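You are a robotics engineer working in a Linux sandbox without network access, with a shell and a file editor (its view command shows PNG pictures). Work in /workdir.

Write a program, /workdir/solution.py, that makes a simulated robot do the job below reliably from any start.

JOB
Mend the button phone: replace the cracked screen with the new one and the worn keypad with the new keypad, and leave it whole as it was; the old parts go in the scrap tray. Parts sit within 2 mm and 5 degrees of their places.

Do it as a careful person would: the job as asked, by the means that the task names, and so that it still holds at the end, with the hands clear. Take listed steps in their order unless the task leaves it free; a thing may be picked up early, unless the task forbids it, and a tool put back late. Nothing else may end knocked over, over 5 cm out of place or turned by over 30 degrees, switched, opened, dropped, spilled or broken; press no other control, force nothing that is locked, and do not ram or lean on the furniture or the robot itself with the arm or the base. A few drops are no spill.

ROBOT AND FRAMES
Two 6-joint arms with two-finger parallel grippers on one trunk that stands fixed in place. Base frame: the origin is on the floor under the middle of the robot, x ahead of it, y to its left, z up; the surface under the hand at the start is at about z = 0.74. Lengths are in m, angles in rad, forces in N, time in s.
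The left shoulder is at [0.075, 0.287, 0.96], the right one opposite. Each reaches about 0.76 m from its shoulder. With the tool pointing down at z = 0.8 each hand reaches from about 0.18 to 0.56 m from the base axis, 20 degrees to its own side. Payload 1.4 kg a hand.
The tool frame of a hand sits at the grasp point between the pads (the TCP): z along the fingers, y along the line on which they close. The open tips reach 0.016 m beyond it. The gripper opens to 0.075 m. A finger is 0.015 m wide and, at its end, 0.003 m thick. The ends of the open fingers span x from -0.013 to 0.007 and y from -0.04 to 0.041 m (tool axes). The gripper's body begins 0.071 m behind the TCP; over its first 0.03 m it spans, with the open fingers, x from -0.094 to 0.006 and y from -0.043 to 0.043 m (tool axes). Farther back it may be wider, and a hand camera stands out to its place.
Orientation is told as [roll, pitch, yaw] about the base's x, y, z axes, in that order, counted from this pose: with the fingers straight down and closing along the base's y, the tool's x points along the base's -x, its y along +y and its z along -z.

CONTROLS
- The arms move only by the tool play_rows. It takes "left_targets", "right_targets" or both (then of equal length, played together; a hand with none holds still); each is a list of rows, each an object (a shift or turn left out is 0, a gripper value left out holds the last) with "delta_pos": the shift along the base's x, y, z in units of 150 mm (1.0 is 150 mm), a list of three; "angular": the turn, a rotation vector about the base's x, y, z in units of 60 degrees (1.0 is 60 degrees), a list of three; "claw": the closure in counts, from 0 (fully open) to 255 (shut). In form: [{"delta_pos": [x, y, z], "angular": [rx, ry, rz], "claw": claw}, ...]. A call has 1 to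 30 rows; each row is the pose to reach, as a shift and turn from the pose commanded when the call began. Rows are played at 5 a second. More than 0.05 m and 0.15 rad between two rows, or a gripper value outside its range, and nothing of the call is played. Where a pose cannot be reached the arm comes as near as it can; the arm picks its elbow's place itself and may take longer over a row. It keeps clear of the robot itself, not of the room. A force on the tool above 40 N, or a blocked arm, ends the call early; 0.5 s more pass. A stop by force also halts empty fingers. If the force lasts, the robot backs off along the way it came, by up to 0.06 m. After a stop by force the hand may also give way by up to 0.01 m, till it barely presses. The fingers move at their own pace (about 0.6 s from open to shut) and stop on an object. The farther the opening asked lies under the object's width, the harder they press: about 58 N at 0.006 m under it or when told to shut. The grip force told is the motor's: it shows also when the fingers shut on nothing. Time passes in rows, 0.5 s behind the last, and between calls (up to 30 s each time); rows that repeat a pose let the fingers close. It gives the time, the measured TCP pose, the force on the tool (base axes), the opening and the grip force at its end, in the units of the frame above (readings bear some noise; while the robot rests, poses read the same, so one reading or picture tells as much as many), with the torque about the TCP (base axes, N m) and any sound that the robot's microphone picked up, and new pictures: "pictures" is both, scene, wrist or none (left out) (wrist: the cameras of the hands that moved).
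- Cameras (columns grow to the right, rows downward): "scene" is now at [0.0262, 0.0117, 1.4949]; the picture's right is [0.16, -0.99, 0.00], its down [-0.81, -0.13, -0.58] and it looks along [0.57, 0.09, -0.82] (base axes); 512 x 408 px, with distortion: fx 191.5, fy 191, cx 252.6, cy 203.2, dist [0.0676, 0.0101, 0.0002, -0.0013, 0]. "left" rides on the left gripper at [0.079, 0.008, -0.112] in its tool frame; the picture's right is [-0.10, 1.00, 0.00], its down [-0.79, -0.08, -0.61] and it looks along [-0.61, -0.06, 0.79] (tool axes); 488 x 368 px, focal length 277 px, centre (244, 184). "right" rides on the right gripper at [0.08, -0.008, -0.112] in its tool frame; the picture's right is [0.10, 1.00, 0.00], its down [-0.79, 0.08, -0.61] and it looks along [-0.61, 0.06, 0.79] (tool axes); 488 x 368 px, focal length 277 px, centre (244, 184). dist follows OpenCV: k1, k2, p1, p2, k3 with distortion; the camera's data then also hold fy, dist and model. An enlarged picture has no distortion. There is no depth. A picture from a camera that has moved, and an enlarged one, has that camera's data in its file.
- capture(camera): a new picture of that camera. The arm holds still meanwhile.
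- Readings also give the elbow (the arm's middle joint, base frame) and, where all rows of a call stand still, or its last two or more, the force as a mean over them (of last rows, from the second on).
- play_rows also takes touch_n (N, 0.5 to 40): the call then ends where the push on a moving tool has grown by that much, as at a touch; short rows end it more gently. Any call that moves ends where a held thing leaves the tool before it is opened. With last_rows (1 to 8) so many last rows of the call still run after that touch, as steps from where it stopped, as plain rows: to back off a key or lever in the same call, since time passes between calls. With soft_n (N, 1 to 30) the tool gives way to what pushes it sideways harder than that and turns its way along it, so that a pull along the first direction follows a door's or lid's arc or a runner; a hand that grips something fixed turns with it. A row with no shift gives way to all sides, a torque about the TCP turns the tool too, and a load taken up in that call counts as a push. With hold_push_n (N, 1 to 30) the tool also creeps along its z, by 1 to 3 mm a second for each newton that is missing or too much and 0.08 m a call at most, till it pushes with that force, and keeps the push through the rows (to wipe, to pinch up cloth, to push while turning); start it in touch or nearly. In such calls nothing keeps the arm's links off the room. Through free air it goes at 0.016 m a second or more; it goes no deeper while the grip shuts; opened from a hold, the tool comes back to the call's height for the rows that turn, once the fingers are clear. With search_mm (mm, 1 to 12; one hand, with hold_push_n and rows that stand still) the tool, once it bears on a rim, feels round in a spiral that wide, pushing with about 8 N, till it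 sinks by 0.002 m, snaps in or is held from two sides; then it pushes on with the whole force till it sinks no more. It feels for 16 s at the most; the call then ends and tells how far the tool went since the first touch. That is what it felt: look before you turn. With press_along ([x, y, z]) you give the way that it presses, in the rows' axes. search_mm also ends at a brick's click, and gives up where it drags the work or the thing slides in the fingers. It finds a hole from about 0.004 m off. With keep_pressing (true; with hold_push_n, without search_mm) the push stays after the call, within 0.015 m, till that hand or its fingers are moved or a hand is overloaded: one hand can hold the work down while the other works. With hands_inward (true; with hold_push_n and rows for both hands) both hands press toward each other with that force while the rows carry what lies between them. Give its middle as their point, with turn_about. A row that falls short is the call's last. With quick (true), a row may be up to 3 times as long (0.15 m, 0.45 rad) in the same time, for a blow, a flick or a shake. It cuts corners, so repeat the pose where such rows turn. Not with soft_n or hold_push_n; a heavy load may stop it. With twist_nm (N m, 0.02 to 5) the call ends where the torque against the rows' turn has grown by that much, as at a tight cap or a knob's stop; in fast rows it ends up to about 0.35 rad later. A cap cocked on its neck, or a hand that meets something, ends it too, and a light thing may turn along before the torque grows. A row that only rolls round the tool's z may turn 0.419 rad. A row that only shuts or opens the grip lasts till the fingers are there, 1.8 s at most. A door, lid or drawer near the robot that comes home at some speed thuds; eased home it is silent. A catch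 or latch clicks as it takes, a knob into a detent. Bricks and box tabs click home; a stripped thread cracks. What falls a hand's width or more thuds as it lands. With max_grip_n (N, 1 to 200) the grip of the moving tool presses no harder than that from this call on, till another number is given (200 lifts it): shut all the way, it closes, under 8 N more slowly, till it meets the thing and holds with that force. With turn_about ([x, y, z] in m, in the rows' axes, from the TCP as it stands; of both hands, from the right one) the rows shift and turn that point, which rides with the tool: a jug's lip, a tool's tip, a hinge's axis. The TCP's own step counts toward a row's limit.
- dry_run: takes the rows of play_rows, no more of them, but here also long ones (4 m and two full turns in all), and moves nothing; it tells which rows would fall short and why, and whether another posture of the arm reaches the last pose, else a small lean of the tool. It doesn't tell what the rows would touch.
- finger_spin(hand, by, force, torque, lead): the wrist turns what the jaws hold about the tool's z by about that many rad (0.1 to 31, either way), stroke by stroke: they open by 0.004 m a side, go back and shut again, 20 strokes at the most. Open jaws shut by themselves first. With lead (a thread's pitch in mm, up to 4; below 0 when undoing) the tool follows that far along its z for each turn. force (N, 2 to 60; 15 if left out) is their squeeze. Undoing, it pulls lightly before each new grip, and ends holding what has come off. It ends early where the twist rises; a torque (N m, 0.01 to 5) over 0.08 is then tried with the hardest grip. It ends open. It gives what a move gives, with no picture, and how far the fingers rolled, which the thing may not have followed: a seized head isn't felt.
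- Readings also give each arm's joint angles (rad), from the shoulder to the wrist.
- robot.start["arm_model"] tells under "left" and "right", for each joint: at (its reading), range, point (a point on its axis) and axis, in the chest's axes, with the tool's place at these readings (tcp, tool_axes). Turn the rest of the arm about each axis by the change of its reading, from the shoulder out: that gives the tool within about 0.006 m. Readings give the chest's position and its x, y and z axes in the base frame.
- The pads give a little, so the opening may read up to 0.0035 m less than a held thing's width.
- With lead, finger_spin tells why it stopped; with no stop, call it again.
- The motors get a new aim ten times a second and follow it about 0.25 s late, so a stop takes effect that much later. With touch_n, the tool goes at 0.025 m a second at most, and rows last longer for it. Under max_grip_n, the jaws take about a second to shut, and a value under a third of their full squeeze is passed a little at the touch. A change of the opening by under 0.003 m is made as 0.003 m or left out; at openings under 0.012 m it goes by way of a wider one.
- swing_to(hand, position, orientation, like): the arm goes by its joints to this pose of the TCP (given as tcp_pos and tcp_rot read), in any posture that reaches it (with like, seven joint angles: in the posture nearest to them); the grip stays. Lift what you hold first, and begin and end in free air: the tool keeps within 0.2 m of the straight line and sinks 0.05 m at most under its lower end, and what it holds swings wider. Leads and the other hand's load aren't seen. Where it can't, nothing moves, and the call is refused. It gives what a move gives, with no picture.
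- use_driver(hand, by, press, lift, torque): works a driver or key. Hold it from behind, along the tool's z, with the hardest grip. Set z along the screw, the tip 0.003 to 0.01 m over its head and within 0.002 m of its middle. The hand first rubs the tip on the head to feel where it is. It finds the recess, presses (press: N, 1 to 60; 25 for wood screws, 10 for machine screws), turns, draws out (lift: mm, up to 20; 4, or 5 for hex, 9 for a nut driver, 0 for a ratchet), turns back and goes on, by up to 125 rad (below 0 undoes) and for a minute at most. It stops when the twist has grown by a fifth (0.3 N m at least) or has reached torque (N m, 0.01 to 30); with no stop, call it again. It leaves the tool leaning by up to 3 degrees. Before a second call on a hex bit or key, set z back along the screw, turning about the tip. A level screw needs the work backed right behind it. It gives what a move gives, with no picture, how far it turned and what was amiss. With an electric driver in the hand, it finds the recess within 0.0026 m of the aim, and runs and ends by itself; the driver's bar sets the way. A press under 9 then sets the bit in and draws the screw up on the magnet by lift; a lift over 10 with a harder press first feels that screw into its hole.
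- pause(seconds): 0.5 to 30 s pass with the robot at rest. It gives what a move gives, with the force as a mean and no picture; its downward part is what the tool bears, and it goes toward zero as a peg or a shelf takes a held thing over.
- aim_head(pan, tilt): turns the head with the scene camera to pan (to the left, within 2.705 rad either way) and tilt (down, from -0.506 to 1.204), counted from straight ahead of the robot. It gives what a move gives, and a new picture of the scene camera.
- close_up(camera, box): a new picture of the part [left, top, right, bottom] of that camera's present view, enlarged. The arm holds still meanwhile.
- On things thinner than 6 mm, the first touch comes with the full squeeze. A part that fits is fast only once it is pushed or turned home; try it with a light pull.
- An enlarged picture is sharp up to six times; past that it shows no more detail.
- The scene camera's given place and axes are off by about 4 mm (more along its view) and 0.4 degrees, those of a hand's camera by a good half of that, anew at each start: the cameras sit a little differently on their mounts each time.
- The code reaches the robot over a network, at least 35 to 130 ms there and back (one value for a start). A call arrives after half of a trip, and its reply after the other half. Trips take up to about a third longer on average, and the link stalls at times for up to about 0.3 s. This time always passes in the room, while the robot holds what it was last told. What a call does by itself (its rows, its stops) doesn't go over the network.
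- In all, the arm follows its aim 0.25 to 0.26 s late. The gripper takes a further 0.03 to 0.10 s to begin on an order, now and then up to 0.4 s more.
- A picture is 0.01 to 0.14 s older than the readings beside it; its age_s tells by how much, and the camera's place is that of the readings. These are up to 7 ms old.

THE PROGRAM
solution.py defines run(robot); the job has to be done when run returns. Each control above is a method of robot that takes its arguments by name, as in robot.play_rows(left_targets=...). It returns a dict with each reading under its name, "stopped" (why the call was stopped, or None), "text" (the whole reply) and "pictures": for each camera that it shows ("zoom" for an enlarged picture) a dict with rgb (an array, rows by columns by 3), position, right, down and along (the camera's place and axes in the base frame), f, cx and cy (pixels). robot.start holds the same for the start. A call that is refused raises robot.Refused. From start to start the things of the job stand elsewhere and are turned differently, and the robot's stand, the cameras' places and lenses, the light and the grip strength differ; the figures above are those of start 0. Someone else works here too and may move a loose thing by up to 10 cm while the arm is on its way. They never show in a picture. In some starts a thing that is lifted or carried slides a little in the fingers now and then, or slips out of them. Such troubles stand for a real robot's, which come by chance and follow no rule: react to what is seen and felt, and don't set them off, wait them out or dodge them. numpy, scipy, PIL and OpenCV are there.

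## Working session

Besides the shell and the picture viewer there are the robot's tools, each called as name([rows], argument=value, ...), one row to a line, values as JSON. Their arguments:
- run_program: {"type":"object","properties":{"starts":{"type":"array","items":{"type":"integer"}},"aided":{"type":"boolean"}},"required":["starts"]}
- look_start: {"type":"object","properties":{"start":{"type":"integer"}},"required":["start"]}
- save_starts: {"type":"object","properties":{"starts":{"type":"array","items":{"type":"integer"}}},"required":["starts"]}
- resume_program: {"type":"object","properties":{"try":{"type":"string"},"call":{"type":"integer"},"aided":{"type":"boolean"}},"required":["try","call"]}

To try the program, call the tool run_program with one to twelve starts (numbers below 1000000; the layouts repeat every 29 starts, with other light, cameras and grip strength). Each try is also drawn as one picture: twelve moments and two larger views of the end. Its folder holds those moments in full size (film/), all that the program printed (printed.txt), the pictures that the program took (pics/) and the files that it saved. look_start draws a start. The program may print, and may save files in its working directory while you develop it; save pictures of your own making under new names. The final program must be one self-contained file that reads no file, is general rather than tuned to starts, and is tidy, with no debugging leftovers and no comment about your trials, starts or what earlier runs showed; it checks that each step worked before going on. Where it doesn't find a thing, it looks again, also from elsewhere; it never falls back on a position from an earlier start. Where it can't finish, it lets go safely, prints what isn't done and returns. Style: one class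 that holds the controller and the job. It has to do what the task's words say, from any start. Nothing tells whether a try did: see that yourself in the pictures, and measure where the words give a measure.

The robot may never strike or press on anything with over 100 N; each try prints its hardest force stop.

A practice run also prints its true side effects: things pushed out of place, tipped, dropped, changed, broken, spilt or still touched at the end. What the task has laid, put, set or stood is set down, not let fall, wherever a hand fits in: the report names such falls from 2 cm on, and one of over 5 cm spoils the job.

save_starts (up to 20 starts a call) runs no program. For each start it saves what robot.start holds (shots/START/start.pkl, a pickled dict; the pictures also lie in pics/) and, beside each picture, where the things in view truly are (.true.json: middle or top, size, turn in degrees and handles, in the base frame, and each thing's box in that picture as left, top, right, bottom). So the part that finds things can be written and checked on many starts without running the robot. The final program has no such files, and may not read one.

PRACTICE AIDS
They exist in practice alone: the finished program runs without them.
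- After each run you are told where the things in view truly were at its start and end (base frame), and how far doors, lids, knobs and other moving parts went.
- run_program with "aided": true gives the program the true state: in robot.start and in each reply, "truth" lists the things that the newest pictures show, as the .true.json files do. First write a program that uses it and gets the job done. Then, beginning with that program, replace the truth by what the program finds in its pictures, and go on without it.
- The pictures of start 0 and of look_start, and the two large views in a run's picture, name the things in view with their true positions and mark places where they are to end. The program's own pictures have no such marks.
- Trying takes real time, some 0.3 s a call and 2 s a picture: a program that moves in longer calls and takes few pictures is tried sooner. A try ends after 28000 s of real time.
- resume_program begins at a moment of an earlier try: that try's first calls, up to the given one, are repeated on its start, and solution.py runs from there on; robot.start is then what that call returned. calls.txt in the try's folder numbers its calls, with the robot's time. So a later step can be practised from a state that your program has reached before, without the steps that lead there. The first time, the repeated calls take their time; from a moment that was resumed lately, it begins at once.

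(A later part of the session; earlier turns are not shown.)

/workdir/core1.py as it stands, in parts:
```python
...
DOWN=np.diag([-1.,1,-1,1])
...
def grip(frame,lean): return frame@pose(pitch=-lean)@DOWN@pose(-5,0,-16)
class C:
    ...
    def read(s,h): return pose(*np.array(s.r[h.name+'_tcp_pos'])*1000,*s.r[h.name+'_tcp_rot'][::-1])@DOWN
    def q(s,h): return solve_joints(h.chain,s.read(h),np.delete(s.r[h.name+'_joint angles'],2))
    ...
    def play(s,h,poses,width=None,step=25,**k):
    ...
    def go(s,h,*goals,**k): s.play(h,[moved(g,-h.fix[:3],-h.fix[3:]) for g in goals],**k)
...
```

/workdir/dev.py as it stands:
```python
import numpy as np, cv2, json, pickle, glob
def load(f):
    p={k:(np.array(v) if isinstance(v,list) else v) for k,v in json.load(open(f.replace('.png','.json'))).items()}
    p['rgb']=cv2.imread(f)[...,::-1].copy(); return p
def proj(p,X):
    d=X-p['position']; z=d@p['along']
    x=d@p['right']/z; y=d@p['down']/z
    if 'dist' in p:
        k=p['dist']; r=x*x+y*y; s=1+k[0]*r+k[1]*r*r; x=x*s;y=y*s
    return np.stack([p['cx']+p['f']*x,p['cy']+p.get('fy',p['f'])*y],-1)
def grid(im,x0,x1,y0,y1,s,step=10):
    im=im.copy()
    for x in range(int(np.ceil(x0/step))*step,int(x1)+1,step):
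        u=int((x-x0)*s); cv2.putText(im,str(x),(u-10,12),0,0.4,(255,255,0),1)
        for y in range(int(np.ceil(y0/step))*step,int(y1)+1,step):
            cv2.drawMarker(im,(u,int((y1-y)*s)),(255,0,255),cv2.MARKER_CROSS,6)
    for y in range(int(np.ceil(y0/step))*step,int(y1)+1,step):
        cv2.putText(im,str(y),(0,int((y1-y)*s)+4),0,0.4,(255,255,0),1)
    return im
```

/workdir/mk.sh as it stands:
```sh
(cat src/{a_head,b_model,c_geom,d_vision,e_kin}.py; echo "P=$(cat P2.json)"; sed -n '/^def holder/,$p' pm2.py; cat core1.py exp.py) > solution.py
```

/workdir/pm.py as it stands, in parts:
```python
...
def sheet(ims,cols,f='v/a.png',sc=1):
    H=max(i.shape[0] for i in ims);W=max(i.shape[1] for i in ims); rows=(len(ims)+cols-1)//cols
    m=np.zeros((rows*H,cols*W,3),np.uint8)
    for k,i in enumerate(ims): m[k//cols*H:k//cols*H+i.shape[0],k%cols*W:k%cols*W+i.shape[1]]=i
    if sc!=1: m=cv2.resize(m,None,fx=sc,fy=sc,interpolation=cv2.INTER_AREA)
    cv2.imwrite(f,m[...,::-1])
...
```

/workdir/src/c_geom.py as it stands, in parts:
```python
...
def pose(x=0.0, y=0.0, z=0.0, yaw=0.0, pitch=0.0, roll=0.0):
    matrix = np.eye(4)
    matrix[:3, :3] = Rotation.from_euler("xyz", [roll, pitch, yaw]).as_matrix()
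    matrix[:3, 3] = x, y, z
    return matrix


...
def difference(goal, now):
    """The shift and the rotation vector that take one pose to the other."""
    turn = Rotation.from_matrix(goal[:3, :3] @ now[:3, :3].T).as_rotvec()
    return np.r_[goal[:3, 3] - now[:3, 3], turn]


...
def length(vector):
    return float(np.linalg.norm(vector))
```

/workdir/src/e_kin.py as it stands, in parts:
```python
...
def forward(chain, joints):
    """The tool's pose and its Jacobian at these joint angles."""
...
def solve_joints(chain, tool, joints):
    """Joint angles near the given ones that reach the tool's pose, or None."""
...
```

run_program(starts=[5,10], aided=true)

```text
start 5: the program ran to its end; ended at 152 s after 129 calls; force stops 0; side effects: none; picture: runs/008_start5/film.png
truly, at the start (base frame, m): new screen middle [0.484, -0.294, 0.756], turned -115.0 degrees; new keypad middle [0.408, -0.258, 0.757], turned -115.0 degrees; front shell middle [0.47, -0.13, 0.77], turned -90.0 degrees; cracked screen middle [0.496, -0.13, 0.769], turned -90.0 degrees; worn keypad middle [0.444, -0.13, 0.77], turned -90.0 degrees; mend scrap top [0.475, 0.07, 0.744], turned -90.0 degrees; small parts mat middle [0.446, -0.276, 0.746], turned -115.0 degrees; scrap tray middle [0.475, 0.07, 0.752], turned -90.0 degrees; press plate middle [0.445, -0.542, 0.756], turned -90.0 degrees; thumb nut middle [0.547, -0.47, 0.747], turned 0.0 degrees; thumb nut middle [0.547, -0.525, 0.747], turned 0.0 degrees
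truly, at the end (base frame, m): new screen middle [0.484, -0.294, 0.756], turned -115.0 degrees; new keypad middle [0.408, -0.258, 0.757], turned -115.0 degrees; front shell middle [0.47, -0.13, 0.77], turned -90.0 degrees; cracked screen middle [0.496, -0.13, 0.769], turned -90.0 degrees; worn keypad middle [0.444, -0.13, 0.77], turned -90.0 degrees; mend scrap top [0.475, 0.07, 0.744], turned -90.0 degrees; small parts mat middle [0.446, -0.276, 0.746], turned -115.0 degrees; scrap tray middle [0.475, 0.07, 0.752], turned -90.0 degrees; leaflet middle [0.731, -0.032, 0.873], turned -99.0 degrees; thumb nut middle [0.547, -0.47, 0.747], turned 0.0 degrees
.3 -0.5 -0.7 -1.7] side 0.58
2 + [ 6.   3.3  4.   4.8 11.7 13.2 23.6] - [  0.1  -1.6  -1.5  -5.2  -7.1 -11.7 -12.1] side 0.54
3 + [-0.7  0.2  6.1  9.   8.7 14.5 20.9] - [  0.   -0.1  -0.7 -10.8 -10.8 -14.5 -23.4] side 0.35
4 + [ 1.8  0.   1.4  3.   6.2 12.9 16.8] - [ -1.4  -0.4  -2.1  -5.1  -8.2 -14.3 -17.7] side 0.3
5 + [-1.1  6.4  5.4  6.2 15.  16.5 19.8] - [  0.   -1.3  -7.7  -7.3  -4.5 -14.  -19.4] side 0.33
lean 0.05 0.049 F 4 sc 0.99 [774.49 774.3 ] t 111.1 tip [ 492.14 -130.2   774.4 ] lag [ -2.65  -2.94 -10.87] F [0.4, 0.9, 3.4] w 30.5 0.1 None []
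lean 0.05 0.050 F 8 sc 0.99 [774.33 774.14] t 112.8 tip [ 492.16 -130.15  774.24] lag [ -6.84  -5.59 -22.68] F [0.3, 0.5, 8.0] w 30.5 0.0 None []
lean 0.05 0.051 F 16 sc 0.99 [774.21 774.08] t 115.0 tip [ 492.16 -130.15  774.15] lag [-16.78 -11.26 -45.81] F [0.4, 0.4, 14.6] w 30.5 0.0 None []
lean 0.18 0.181 F 4 sc 0.96 [774.2  774.48] t 120.1 tip [ 489.05 -134.08  774.34] lag [ -7.18  -2.27 -14.87] F [0.4, 0.8, 6.0] w 30.5 0.1 None []
lean 0.18 0.181 F 8 sc 0.96 [774.19 774.45] t 121.8 tip [ 489.02 -134.11  774.32] lag [-14.78  -5.95 -26.21] F [-0.5, -0.2, 9.4] w 30.5 0.1 None []
lean 0.18 0.181 F 16 sc 0.96 [774.13 774.4 ] t 124.0 tip [ 489.02 -134.11  774.26] lag [-30.57 -13.18 -47.95] F [-0.9, -0.4, 15.5] w 30.5 0.0 None []
lean 0.35 0.340 F 4 sc 0.99 [774.59 774.87] t 129.6 tip [ 487.92 -132.32  774.73] lag [-10.85  -4.03 -16.07] F [0.1, -0.3, 4.0] w 30.5 0.0 None []
lean 0.35 0.341 F 8 sc 0.99 [774.48 774.76] t 131.4 tip [ 487.92 -132.33  774.62] lag [-22.57  -8.   -27.66] F [-1.4, -1.7, 7.6] w 30.5 0.0 None []
lean 0.35 0.340 F 16 sc 0.99 [774.33 774.63] t 133.8 tip [ 487.93 -132.33  774.48] lag [-46.34 -17.97 -48.88] F [-0.6, -0.8, 15.3] w 30.5 0.0 None []
lean 0.6 0.597 F 4 sc 0.99 [774.64 775.08] t 139.5 tip [ 487.85 -133.76  774.86] lag [-16.15  -5.35 -18.83] F [-1.6, -1.1, 6.3] w 30.5 0.1 None []
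lean 0.6 0.598 F 8 sc 0.98 [774.53 774.95] t 141.6 tip [ 487.83 -133.75  774.74] lag [-33.35 -11.69 -32.9 ] F [-0.8, -0.8, 9.2] w 30.5 0.1 None []
lean 0.6 0.598 F 16 sc 0.98 [774.44 774.83] t 144.4 tip [ 487.77 -133.75  774.64] lag [-67.62 -25.43 -57.04] F [-0.5, -0.3, 16.6] w 30.5 0.1 None []
far t 149.5 tip [474.43  -9.06 836.56] lag [-2.8  79.35 -6.97] F [-1.8, -0.6, 0.8] w 30.5 0.0 None []
swing t 150.4 tip [472.55 -10.99 832.49] lag [-1.1  81.15 -2.87] F [-1.1, -1.0, -0.4] w 30.5 0.1 None []
back t 152.3 tip [ 371.85 -128.03  832.43] lag [-1.7  -1.95 -2.47] F [2.1, 1.1, -1.1] w 30.5 0.0 None []

start 10: the program ran to its end; ended at 126 s after 102 calls; force stops 0; side effects: none; picture: runs/008_start10/film.png
truly, at the start (base frame, m): new screen middle [0.484, -0.174, 0.756], turned -99.0 degrees; new keypad middle [0.401, -0.161, 0.757], turned -99.0 degrees; front shell middle [0.52, 0.02, 0.77], turned -90.0 degrees; cracked screen middle [0.546, 0.02, 0.769], turned -90.0 degrees; worn keypad middle [0.494, 0.02, 0.77], turned -90.0 degrees; mend scrap top [0.525, 0.22, 0.744], turned -90.0 degrees; small parts mat middle [0.443, -0.168, 0.746], turned -99.0 degrees; scrap tray middle [0.525, 0.22, 0.752], turned -90.0 degrees; press plate middle [0.495, -0.392, 0.756], turned -90.0 degrees; thumb nut middle [0.597, -0.32, 0.747], turned 0.0 degrees; thumb nut middle [0.597, -0.375, 0.747], turned 0.0 degrees
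truly, at the end (base frame, m): new screen middle [0.484, -0.174, 0.756], turned -99.0 degrees; new keypad middle [0.401, -0.161, 0.757], turned -99.0 degrees; front shell middle [0.52, 0.02, 0.77], turned -90.0 degrees; cracked screen middle [0.546, 0.02, 0.769], turned -90.0 degrees; worn keypad middle [0.494, 0.02, 0.77], turned -90.0 degrees; mend scrap top [0.525, 0.22, 0.744], turned -90.0 degrees; small parts mat middle [0.443, -0.168, 0.746], turned -99.0 degrees; scrap tray middle [0.525, 0.22, 0.752], turned -90.0 degrees; leaflet middle [0.787, 0.052, 0.873], turned -107.0 degrees; thumb nut middle [0.597, -0.32, 0.747], turned 0.0 degrees; press plate middle [0.495, -0.392, 0.756], turned -90.0 degrees; thumb nut middle [0.597, -0.375, 0.747], turned 0.0 degrees
mount [ 2.4   1.98  3.08 -0.08 -0.04  0.12] 0.7708333333333334
0 + [-2.7  0.3  2.3  3.4  7.7 12.6 18.8] - [  0.4  -0.6  -2.4  -4.3  -6.8 -12.2 -18.7] side 0.31
1 + [-0.  -1.2 -2.9 -0.4  0.6  3.8  5.8] - [ 0.3  0.6  0.1  2.   1.2 -1.6 -2.9] side 0.8
2 + [ 3.1  8.5  4.   3.4 11.  18.6 17.6] - [  0.4  -0.4  -1.7  -0.2  -8.5 -13.3 -14.7] side 0.54
3 + [-0.8  0.9  1.2  9.9  9.1 22.4 19.2] - [ -3.6  -3.5  -9.8 -11.4  -8.5 -14.8 -19.2] side 0.47
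4 + [ 0.5 -4.   3.9  8.1  8.  13.6 19.2] - [ -1.8   0.4  -3.   -8.8 -13.5 -14.7 -16.8] side 0.39
5 + [-0.4  0.   2.4  5.3  9.  14.5 17.2] - [  0.    0.   -2.1  -2.2  -7.6  -8.9 -16.8] side 0.41
lean 0.62 0.613 F 4 sc 0.96 [774.95 775.  ] t 114.4 tip [536.61  21.33 774.98] lag [-12.58  -9.21 -22.28] F [-1.4, -0.3, 3.7] w 30.2 0.3 None []
lean 0.62 0.613 F 8 sc 0.97 [774.82 774.86] t 116.6 tip [536.59  21.33 774.84] lag [-27.69 -20.44 -43.08] F [0.2, -0.1, 7.5] w 30.2 0.3 None []
lean 0.62 0.614 F 16 sc 0.95 [774.68 774.7 ] t 119.8 tip [536.6   21.33 774.69] lag [-60.4  -41.97 -79.22] F [-0.6, 0.1, 15.1] w 30.2 0.5 None []
far t 123.7 tip [525.77  59.96 837.16] lag [  2.74 160.21  -7.55] F [-2.4, -1.4, -0.1] w 30.2 0.1 None []
swing t 124.6 tip [525.47  60.47 836.56] lag [  3.04 159.71  -6.95] F [-0.9, -0.8, 0.2] w 30.2 0.1 None []
back t 126.4 tip [416.92  18.98 823.69] lag [2.94 0.81 6.35] F [-2.1, -1.4, -1.0] w 30.2 0.0 None []
```

```bash
cd /workdir; for d in runs/008*; do head -14 $d/printed.txt | cut -c1-200; done
```

```text
mount [ 2.4   1.98  3.08 -0.08 -0.04  0.12] 0.7708333333333334
0 + [-2.7  0.3  2.3  3.4  7.7 12.6 18.8] - [  0.4  -0.6  -2.4  -4.3  -6.8 -12.2 -18.7] side 0.31
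1 + [-0.  -1.2 -2.9 -0.4  0.6  3.8  5.8] - [ 0.3  0.6  0.1  2.   1.2 -1.6 -2.9] side 0.8
2 + [ 3.1  8.5  4.   3.4 11.  18.6 17.6] - [  0.4  -0.4  -1.7  -0.2  -8.5 -13.3 -14.7] side 0.54
3 + [-0.8  0.9  1.2  9.9  9.1 22.4 19.2] - [ -3.6  -3.5  -9.8 -11.4  -8.5 -14.8 -19.2] side 0.47
4 + [ 0.5 -4.   3.9  8.1  8.  13.6 19.2] - [ -1.8   0.4  -3.   -8.8 -13.5 -14.7 -16.8] side 0.39
5 + [-0.4  0.   2.4  5.3  9.  14.5 17.2] - [  0.    0.   -2.1  -2.2  -7.6  -8.9 -16.8] side 0.41
lean 0.62 0.613 F 4 sc 0.96 [774.95 775.  ] t 114.4 tip [536.61  21.33 774.98] lag [-12.58  -9.21 -22.28] F [-1.4, -0.3, 3.7] w 30.2 0.3 None []
lean 0.62 0.613 F 8 sc 0.97 [774.82 774.86] t 116.6 tip [536.59  21.33 774.84] lag [-27.69 -20.44 -43.08] F [0.2, -0.1, 7.5] w 30.2 0.3 None []
lean 0.62 0.614 F 16 sc 0.95 [774.68 774.7 ] t 119.8 tip [536.6   21.33 774.69] lag [-60.4  -41.97 -79.22] F [-0.6, 0.1, 15.1] w 30.2 0.5 None []
far t 123.7 tip [525.77  59.96 837.16] lag [  2.74 160.21  -7.55] F [-2.4, -1.4, -0.1] w 30.2 0.1 None []
swing t 124.6 tip [525.47  60.47 836.56] lag [  3.04 159.71  -6.95] F [-0.9, -0.8, 0.2] w 30.2 0.1 None []
back t 126.4 tip [416.92  18.98 823.69] lag [2.94 0.81 6.35] F [-2.1, -1.4, -1.0] w 30.2 0.0 None []
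mount [ 1.7  -3.36  2.27 -0.08 -0.04  0.02] 0.8020833333333334
0 + [ 1.6  1.8  2.3  5.4  8.9 13.4 18.3] - [  0.8   0.7  -4.3  -3.7  -7.1 -13.1 -20.3] side 0.21
1 + [-0.1  4.   0.6  3.4  4.2  6.9  7.7] - [-0.2 -0.3  0.2  0.3 -0.5 -0.7 -1.7] side 0.58
2 + [ 6.   3.3  4.   4.8 11.7 13.2 23.6] - [  0.1  -1.6  -1.5  -5.2  -7.1 -11.7 -12.1] side 0.54
3 + [-0.7  0.2  6.1  9.   8.7 14.5 20.9] - [  0.   -0.1  -0.7 -10.8 -10.8 -14.5 -23.4] side 0.35
4 + [ 1.8  0.   1.4  3.   6.2 12.9 16.8] - [ -1.4  -0.4  -2.1  -5.1  -8.2 -14.3 -17.7] side 0.3
5 + [-1.1  6.4  5.4  6.2 15.  16.5 19.8] - [  0.   -1.3  -7.7  -7.3  -4.5 -14.  -19.4] side 0.33
lean 0.05 0.049 F 4 sc 0.99 [774.49 774.3 ] t 111.1 tip [ 492.14 -130.2   774.4 ] lag [ -2.65  -2.94 -10.87] F [0.4, 0.9, 3.4] w 30.5 0.1 None []
lean 0.05 0.050 F 8 sc 0.99 [774.33 774.14] t 112.8 tip [ 492.16 -130.15  774.24] lag [ -6.84  -5.59 -22.68] F [0.3, 0.5, 8.0] w 30.5 0.0 None []
lean 0.05 0.051 F 16 sc 0.99 [774.21 774.08] t 115.0 tip [ 492.16 -130.15  774.15] lag [-16.78 -11.26 -45.81] F [0.4, 0.4, 14.6] w 30.5 0.0 None []
lean 0.18 0.181 F 4 sc 0.96 [774.2  774.48] t 120.1 tip [ 489.05 -134.08  774.34] lag [ -7.18  -2.27 -14.87] F [0.4, 0.8, 6.0] w 30.5 0.1 None []
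lean 0.18 0.181 F 8 sc 0.96 [774.19 774.45] t 121.8 tip [ 489.02 -134.11  774.32] lag [-14.78  -5.95 -26.21] F [-0.5, -0.2, 9.4] w 30.5 0.1 None []
lean 0.18 0.181 F 16 sc 0.96 [774.13 774.4 ] t 124.0 tip [ 489.02 -134.11  774.26] lag [-30.57 -13.18 -47.95] F [-0.9, -0.4, 15.5] w 30.5 0.0 None []
lean 0.35 0.340 F 4 sc 0.99 [774.59 774.87] t 129.6 tip [ 487.92 -132.32  774.73] lag [-10.85  -4.03 -16.07] F [0.1, -0.3, 4.0] w 30.5 0.0 None []
```

```bash
cd /workdir; cat > exp.py <<'EOF'
def run(robot):
    s=C(robot); h=s.H['right']; l=s.H['left']; c=np.array(s.T['front shell']['centre'])*1000; Ph=pose(c[0],c[1],740); lean=.18 if c[0]<500 else .62
    s.go(l,pose(280,330,980)@DOWN); s.go(h,grip(Ph@pose(0,0,70),lean))
    W=np.array([1,1,1,30,30,30]); data=[]
    def settle(g,comp,gain,rows,hold):
        errs=[]
        for i in range(9):
            e=difference(g,s.read(h)); q=s.q(h); qc=solve_joints(h.chain,h.cmd,q); J=forward(h.chain,q)[1]; errs.append(length(e[:3]))
            if length(e[:2])<.4 and abs(e[2])<.5 and length(e[3:])<.017: break
            dq=np.zeros(6); dq[2:]=np.linalg.lstsq(W[:,None]*J[:,2:],W*e,rcond=None)[0]; k=gain
            if length((e-J@dq)[3:])>.014: dq=solve_joints(h.chain,g,q)-q; k=1
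            want=np.sign(dq)*np.maximum(np.sign(dq)*(qc-q),comp/1000)
            qn=np.where(abs(dq)>.001,q+k*dq+want,qc+k*dq)
            s.play(h,[forward(h.chain,qc+(qn-qc)*(j+1)/rows)[0] for j in range(rows)]+[forward(h.chain,qn)[0]]*hold)
            data.append((q,qc,qn,s.q(h),rows,hold))
        return errs
    rng=np.random.default_rng(1)
    for comp,gain,rows,hold in (([2,9,4,1.7,3,3],1,1,1),([2,10,3,0,2,2],.7,2,1),([2,10,3,0,2,2],.7,4,3),([0,8,0,-9,-9,0],.8,2,1)):
        N=[];Dr=[]
        for t in range(9):
            g=grip(Ph@pose(*rng.uniform(-2,2,2),70+rng.uniform(-5,5)),lean)
            e=settle(g,np.array(comp),gain,rows,hold); T=s.read(h); s.r=robot.pause(seconds=1); N.append(len(e)-1); Dr.append(length(difference(s.read(h),T)[:3]))
            if t<2: print('   ',np.array(e).round(1))
        print(comp,gain,rows,hold,N,np.mean(N).round(1),np.array(Dr).round(1))
    pickle.dump(data,open('data.pkl','wb'))
EOF
bash mk.sh; python3 -c "import solution"
```

```text
(no output)
```

run_program(starts=[5,10], aided=true)

```text
start 5: the program ran to its end; ended at 339 s after 252 calls; force stops 0; side effects: none; picture: runs/009_start5/film.png
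truly, at the start (base frame, m): new screen middle [0.484, -0.294, 0.756], turned -115.0 degrees; new keypad middle [0.408, -0.258, 0.757], turned -115.0 degrees; front shell middle [0.47, -0.13, 0.77], turned -90.0 degrees; cracked screen middle [0.496, -0.13, 0.769], turned -90.0 degrees; worn keypad middle [0.444, -0.13, 0.77], turned -90.0 degrees; mend scrap top [0.475, 0.07, 0.744], turned -90.0 degrees; small parts mat middle [0.446, -0.276, 0.746], turned -115.0 degrees; scrap tray middle [0.475, 0.07, 0.752], turned -90.0 degrees; press plate middle [0.445, -0.542, 0.756], turned -90.0 degrees; thumb nut middle [0.547, -0.47, 0.747], turned 0.0 degrees; thumb nut middle [0.547, -0.525, 0.747], turned 0.0 degrees
truly, at the end (base frame, m): new screen middle [0.484, -0.294, 0.756], turned -115.0 degrees; new keypad middle [0.408, -0.258, 0.757], turned -115.0 degrees; front shell middle [0.47, -0.13, 0.77], turned -90.0 degrees; cracked screen middle [0.496, -0.13, 0.769], turned -90.0 degrees; worn keypad middle [0.444, -0.13, 0.77], turned -90.0 degrees; mend scrap top [0.475, 0.07, 0.744], turned -90.0 degrees; small parts mat middle [0.446, -0.276, 0.746], turned -115.0 degrees; scrap tray middle [0.475, 0.07, 0.752], turned -90.0 degrees; leaflet middle [0.731, -0.032, 0.873], turned -99.0 degrees; thumb nut middle [0.547, -0.47, 0.747], turned 0.0 degrees; press plate middle [0.445, -0.542, 0.756], turned -90.0 degrees
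    [7.8 1.6 1.9 0.3]
    [4.  1.9 1.  0.6 0.7 0.5 0.6 0.6 0.5]
[2, 9, 4, 1.7, 3, 3] 1 1 1 [3, 8, 3, 8, 8, 2, 4, 8, 8] 5.8 [0.1 0.  0.2 1.  0.1 0.1 0.2 0.1 0.2]
    [5.9 1.9 1.6 0.5]
    [4.1 1.8 0.9 0.5]
[2, 10, 3, 0, 2, 2] 0.7 2 1 [3, 3, 4, 1, 5, 8, 8, 5, 6] 4.8 [0.  0.1 0.  0.1 0.1 0.2 0.1 0.1 0.1]
    [2.2 2.9 1.3 2.2 2.1 0.2]
    [5.8 0.6 0.5]
[2, 10, 3, 0, 2, 2] 0.7 4 3 [5, 2, 8, 6, 3, 4, 5, 3, 4] 4.4 [0.1 0.1 0.1 0.1 0.2 0.1 0.1 0.1 0. ]
    [5.4 3.6 3.7 3.4 1.5 1.5 1.6 0.7 0.7]
    [6.8 1.6 1.6 0.8 1.5 0.7 0.6 0.6 0.7]
[0, 8, 0, -9, -9, 0] 0.8 2 1 [8, 8, 8, 4, 8, 5, 8, 8, 8] 7.2 [0.1 0.1 0.4 0.1 0.1 0.  0.  0.  0. ]

start 10: the program ran to its end; ended at 356 s after 253 calls; force stops 0; side effects: none; picture: runs/009_start10/film.png
truly, at the start (base frame, m): new screen middle [0.484, -0.174, 0.756], turned -99.0 degrees; new keypad middle [0.401, -0.161, 0.757], turned -99.0 degrees; front shell middle [0.52, 0.02, 0.77], turned -90.0 degrees; cracked screen middle [0.546, 0.02, 0.769], turned -90.0 degrees; worn keypad middle [0.494, 0.02, 0.77], turned -90.0 degrees; mend scrap top [0.525, 0.22, 0.744], turned -90.0 degrees; small parts mat middle [0.443, -0.168, 0.746], turned -99.0 degrees; scrap tray middle [0.525, 0.22, 0.752], turned -90.0 degrees; press plate middle [0.495, -0.392, 0.756], turned -90.0 degrees; thumb nut middle [0.597, -0.32, 0.747], turned 0.0 degrees; thumb nut middle [0.597, -0.375, 0.747], turned 0.0 degrees
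truly, at the end (base frame, m): new screen middle [0.484, -0.174, 0.756], turned -99.0 degrees; new keypad middle [0.401, -0.161, 0.757], turned -99.0 degrees; front shell middle [0.52, 0.02, 0.77], turned -90.0 degrees; cracked screen middle [0.546, 0.02, 0.769], turned -90.0 degrees; worn keypad middle [0.494, 0.02, 0.77], turned -90.0 degrees; mend scrap top [0.525, 0.22, 0.744], turned -90.0 degrees; small parts mat middle [0.443, -0.168, 0.746], turned -99.0 degrees; scrap tray middle [0.525, 0.22, 0.752], turned -90.0 degrees; leaflet middle [0.787, 0.052, 0.873], turned -107.0 degrees; thumb nut middle [0.597, -0.32, 0.747], turned 0.0 degrees; thumb nut middle [0.597, -0.375, 0.747], turned 0.0 degrees; press plate middle [0.495, -0.392, 0.756], turned -90.0 degrees
    [8.6 0.4]
    [4.3 1.7 1.4 1.  1.  1.3 0.3]
[2, 9, 4, 1.7, 3, 3] 1 1 1 [1, 6, 2, 8, 8, 8, 8, 5, 2] 5.3 [0.1 0.  0.2 0.1 0.5 0.4 0.3 0.3 0.1]
    [ 5.9 10.   0.4]
    [3.9 4.6 1.7 1.1 1.  1.  0.7 1.  1.4]
[2, 10, 3, 0, 2, 2] 0.7 2 1 [2, 8, 2, 8, 3, 3, 7, 1, 4] 4.2 [0.2 0.1 0.1 0.1 0.2 0.2 0.2 0.1 0.1]
    [2.8 2.7 0.4 2.6 3.4 0.9 0.7 0.4]
    [5.9 2.9 2.9 1.2 1.1 0.9 0.8 4.4 2.8]
[2, 10, 3, 0, 2, 2] 0.7 4 3 [7, 8, 2, 7, 2, 8, 2, 8, 2] 5.1 [0.1 0.  0.2 0.2 0.2 0.  0.1 0.1 0.2]
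    [4.7 1.5 1.2 1.1 1.1 3.8 3.5 2.2 1.4]
    [6.8 4.2 1.8 1.3 2.6 1.6 2.8 1.  2.3]
[0, 8, 0, -9, -9, 0] 0.8 2 1 [8, 8, 8, 8, 8, 8, 8, 8, 2] 7.3 [0.1 0.1 0.2 0.2 0.1 0.1 0.1 0.1 0.3]
```

```bash
cd /workdir; cat > t8.py <<'EOF'
from pm import *
ims=[]
for j in range(6):
    im=np.full((400,400,3),255,np.uint8); S=7 if j==1 else 11
    for k in range(-30,31,5):
        c=(0,0,0) if k==0 else (220,220,220); cv2.line(im,(200+k*S,0),(200+k*S,400),c); cv2.line(im,(0,200+k*S),(400,200+k*S),c)
    for s,col in ((5,(255,0,0)),(10,(0,0,255))):
        for q,qc,qn,q1,rows,hold in pickle.load(open(f'runs/009_start{s}/data.pkl','rb')):
            cv2.circle(im,(int(200+S*1000*(qn-q)[j]),int(200-S*1000*(q1-q)[j])),2,col,-1 if rows<4 else 1)
    cv2.putText(im,f'j{j}',(5,20),0,.6,(0,0,0)); ims.append(im)
sheet(ims,3)
EOF
python3 t8.py
```

```text
(no output)
```

View /workdir/v/a.png

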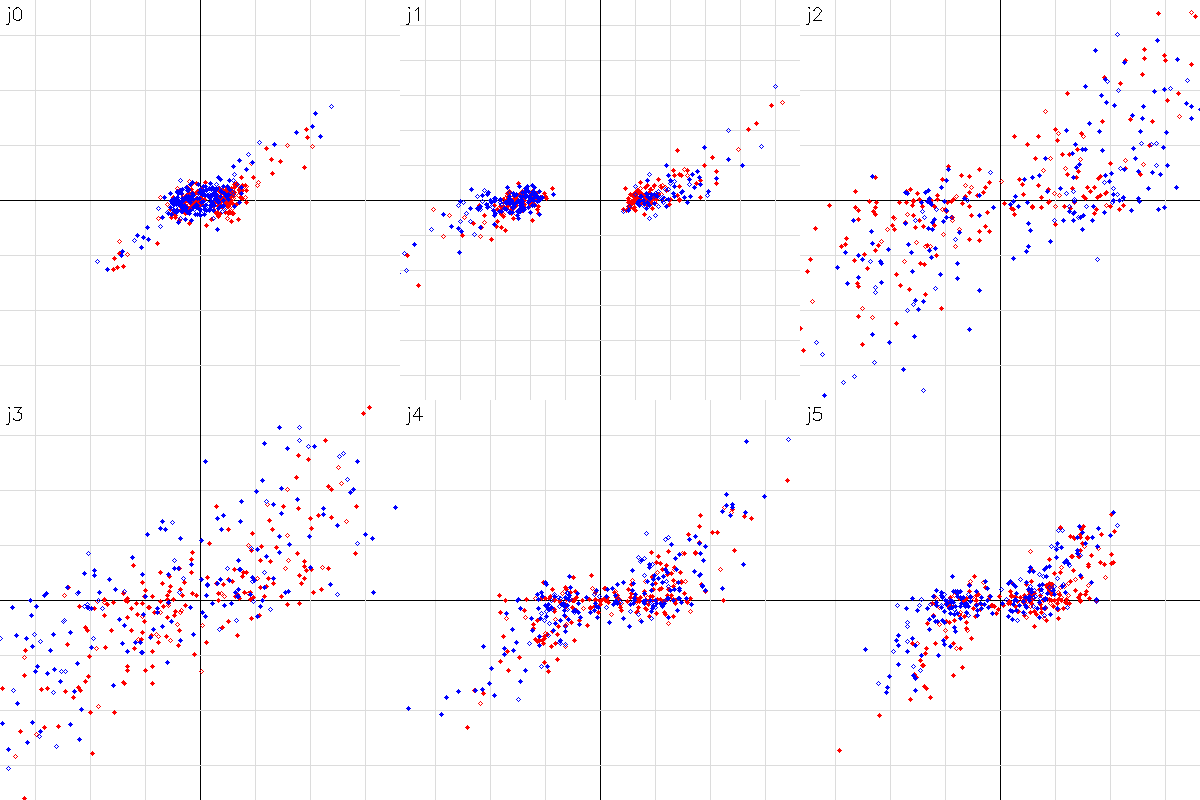

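```bash
cd /workdir && ls && cat mk.sh && cat src/a_head.py src/b_model.py src/c_geom.py src/e_kin.py
```

```text
P.json
P2.json
ba.py
base0.py
core1.py
dev.py
exp.py
items.pkl
mk.sh
mont.py
pics
pm.py
pm2.py
runs
shots
solution.py
src
start0
t1.py
t2.py
t3.py
t4.py
t5.py
t6.py
t7.py
t8.py
v
(cat src/{a_head,b_model,c_geom,d_vision,e_kin}.py; echo "P=$(cat P2.json)"; sed -n '/^def holder/,$p' pm2.py; cat core1.py exp.py) > solution.py
import cv2
import numpy as np
from scipy.spatial.transform import Rotation
from types import SimpleNamespace

CORNERS = np.array([(1, -1), (1, 1), (-1, 1), (-1, -1)])
BENCH, FINGER, WALL_SHADE = (105, 135, 103), (40, 40, 38), 0.7
FINGER_SECTIONS = [(16, -5.5, 6, 0, 2.8), (-14, -33, 6, 0, 7), (-58, -75, 6, 0, 27)]


def block(x, y, long, wide, radius, foot, top, colour, step=2.0):
    return SimpleNamespace(**locals())


# ---------------------------------------------------------------- poses

def pose(x=0.0, y=0.0, z=0.0, yaw=0.0, pitch=0.0, roll=0.0):
    matrix = np.eye(4)
    matrix[:3, :3] = Rotation.from_euler("xyz", [roll, pitch, yaw]).as_matrix()
    matrix[:3, 3] = x, y, z
    return matrix


def inverse(matrix):
    return np.linalg.inv(matrix)


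def apply(matrix, points):
    return np.asarray(points, float) @ matrix[:3, :3].T + matrix[:3, 3]


def moved(matrix, shift=(0, 0, 0), turn=(0, 0, 0)):
    """The pose shifted, and turned about its own origin, in the outer frame's axes."""
    result = matrix.copy()
    result[:3, :3] = Rotation.from_rotvec(turn).as_matrix() @ matrix[:3, :3]
    result[:3, 3] += shift
    return result


def difference(goal, now):
    """The shift and the rotation vector that take one pose to the other."""
    turn = Rotation.from_matrix(goal[:3, :3] @ now[:3, :3].T).as_rotvec()
    return np.r_[goal[:3, 3] - now[:3, 3], turn]


def yaw_of(matrix):
    return float(np.arctan2(-matrix[0, 1], matrix[1, 1]))


def tilt_of(matrix):
    return float(np.arccos(np.clip(matrix[2, 2], -1, 1)))


def length(vector):
    return float(np.linalg.norm(vector))


# ---------------------------------------------------------------- arm kinematics

def make_chain(reading, hand):
    """The six joints of an arm in the base frame, from the robot's own arm model."""
    model = reading["arm_model"][hand]
    chest, tool = np.eye(4), np.eye(4)
    chest[:3, :3] = Rotation.from_matrix(np.transpose(reading["chest axes"])).as_matrix()
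    chest[:3, 3] = 1000 * np.array(reading["chest position"])
    tool[:3, :3] = Rotation.from_matrix(np.transpose(model["tool_axes"])).as_matrix()
    tool[:3, 3] = 1000 * np.array(model["tcp"])
    used = np.linalg.norm(model["axis"], axis=1) > 0.5
    axes = np.array(model["axis"])[used] @ chest[:3, :3].T
    return SimpleNamespace(at=np.array(model["at"])[used], limits=np.array(model["range"])[used], tool=chest @ tool,
                           points=apply(chest, 1000 * np.array(model["point"])[used]),
                           axes=axes / np.linalg.norm(axes, axis=1, keepdims=True))


def forward(chain, joints):
    """The tool's pose and its Jacobian at these joint angles."""
    frame, points, axes = np.eye(4), [], []
    turns = Rotation.from_rotvec(chain.axes * (joints - chain.at)[:, None]).as_matrix()
    for point, axis, turn in zip(chain.points, chain.axes, turns):
        points.append(apply(frame, point))
        axes.append(frame[:3, :3] @ axis)
        link = np.eye(4)
        link[:3, :3], link[:3, 3] = turn, point - turn @ point
        frame = frame @ link
    tool = frame @ chain.tool
    return tool, np.c_[np.cross(axes, tool[:3, 3] - np.array(points)), axes].T


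def solve_joints(chain, tool, joints):
    """Joint angles near the given ones that reach the tool's pose, or None."""
    weights = np.array([1, 1, 1, 200, 200, 200])
    for _ in range(40):
        now, jacobian = forward(chain, joints)
        miss, jacobian = weights * difference(tool, now), weights[:, None] * jacobian
        if length(miss) < 0.005:
            return joints
        step = np.linalg.solve(jacobian.T @ jacobian + (1 + miss @ miss) * np.eye(6), jacobian.T @ miss)
        joints = np.clip(joints + step, *chain.limits.T)
    return None
```

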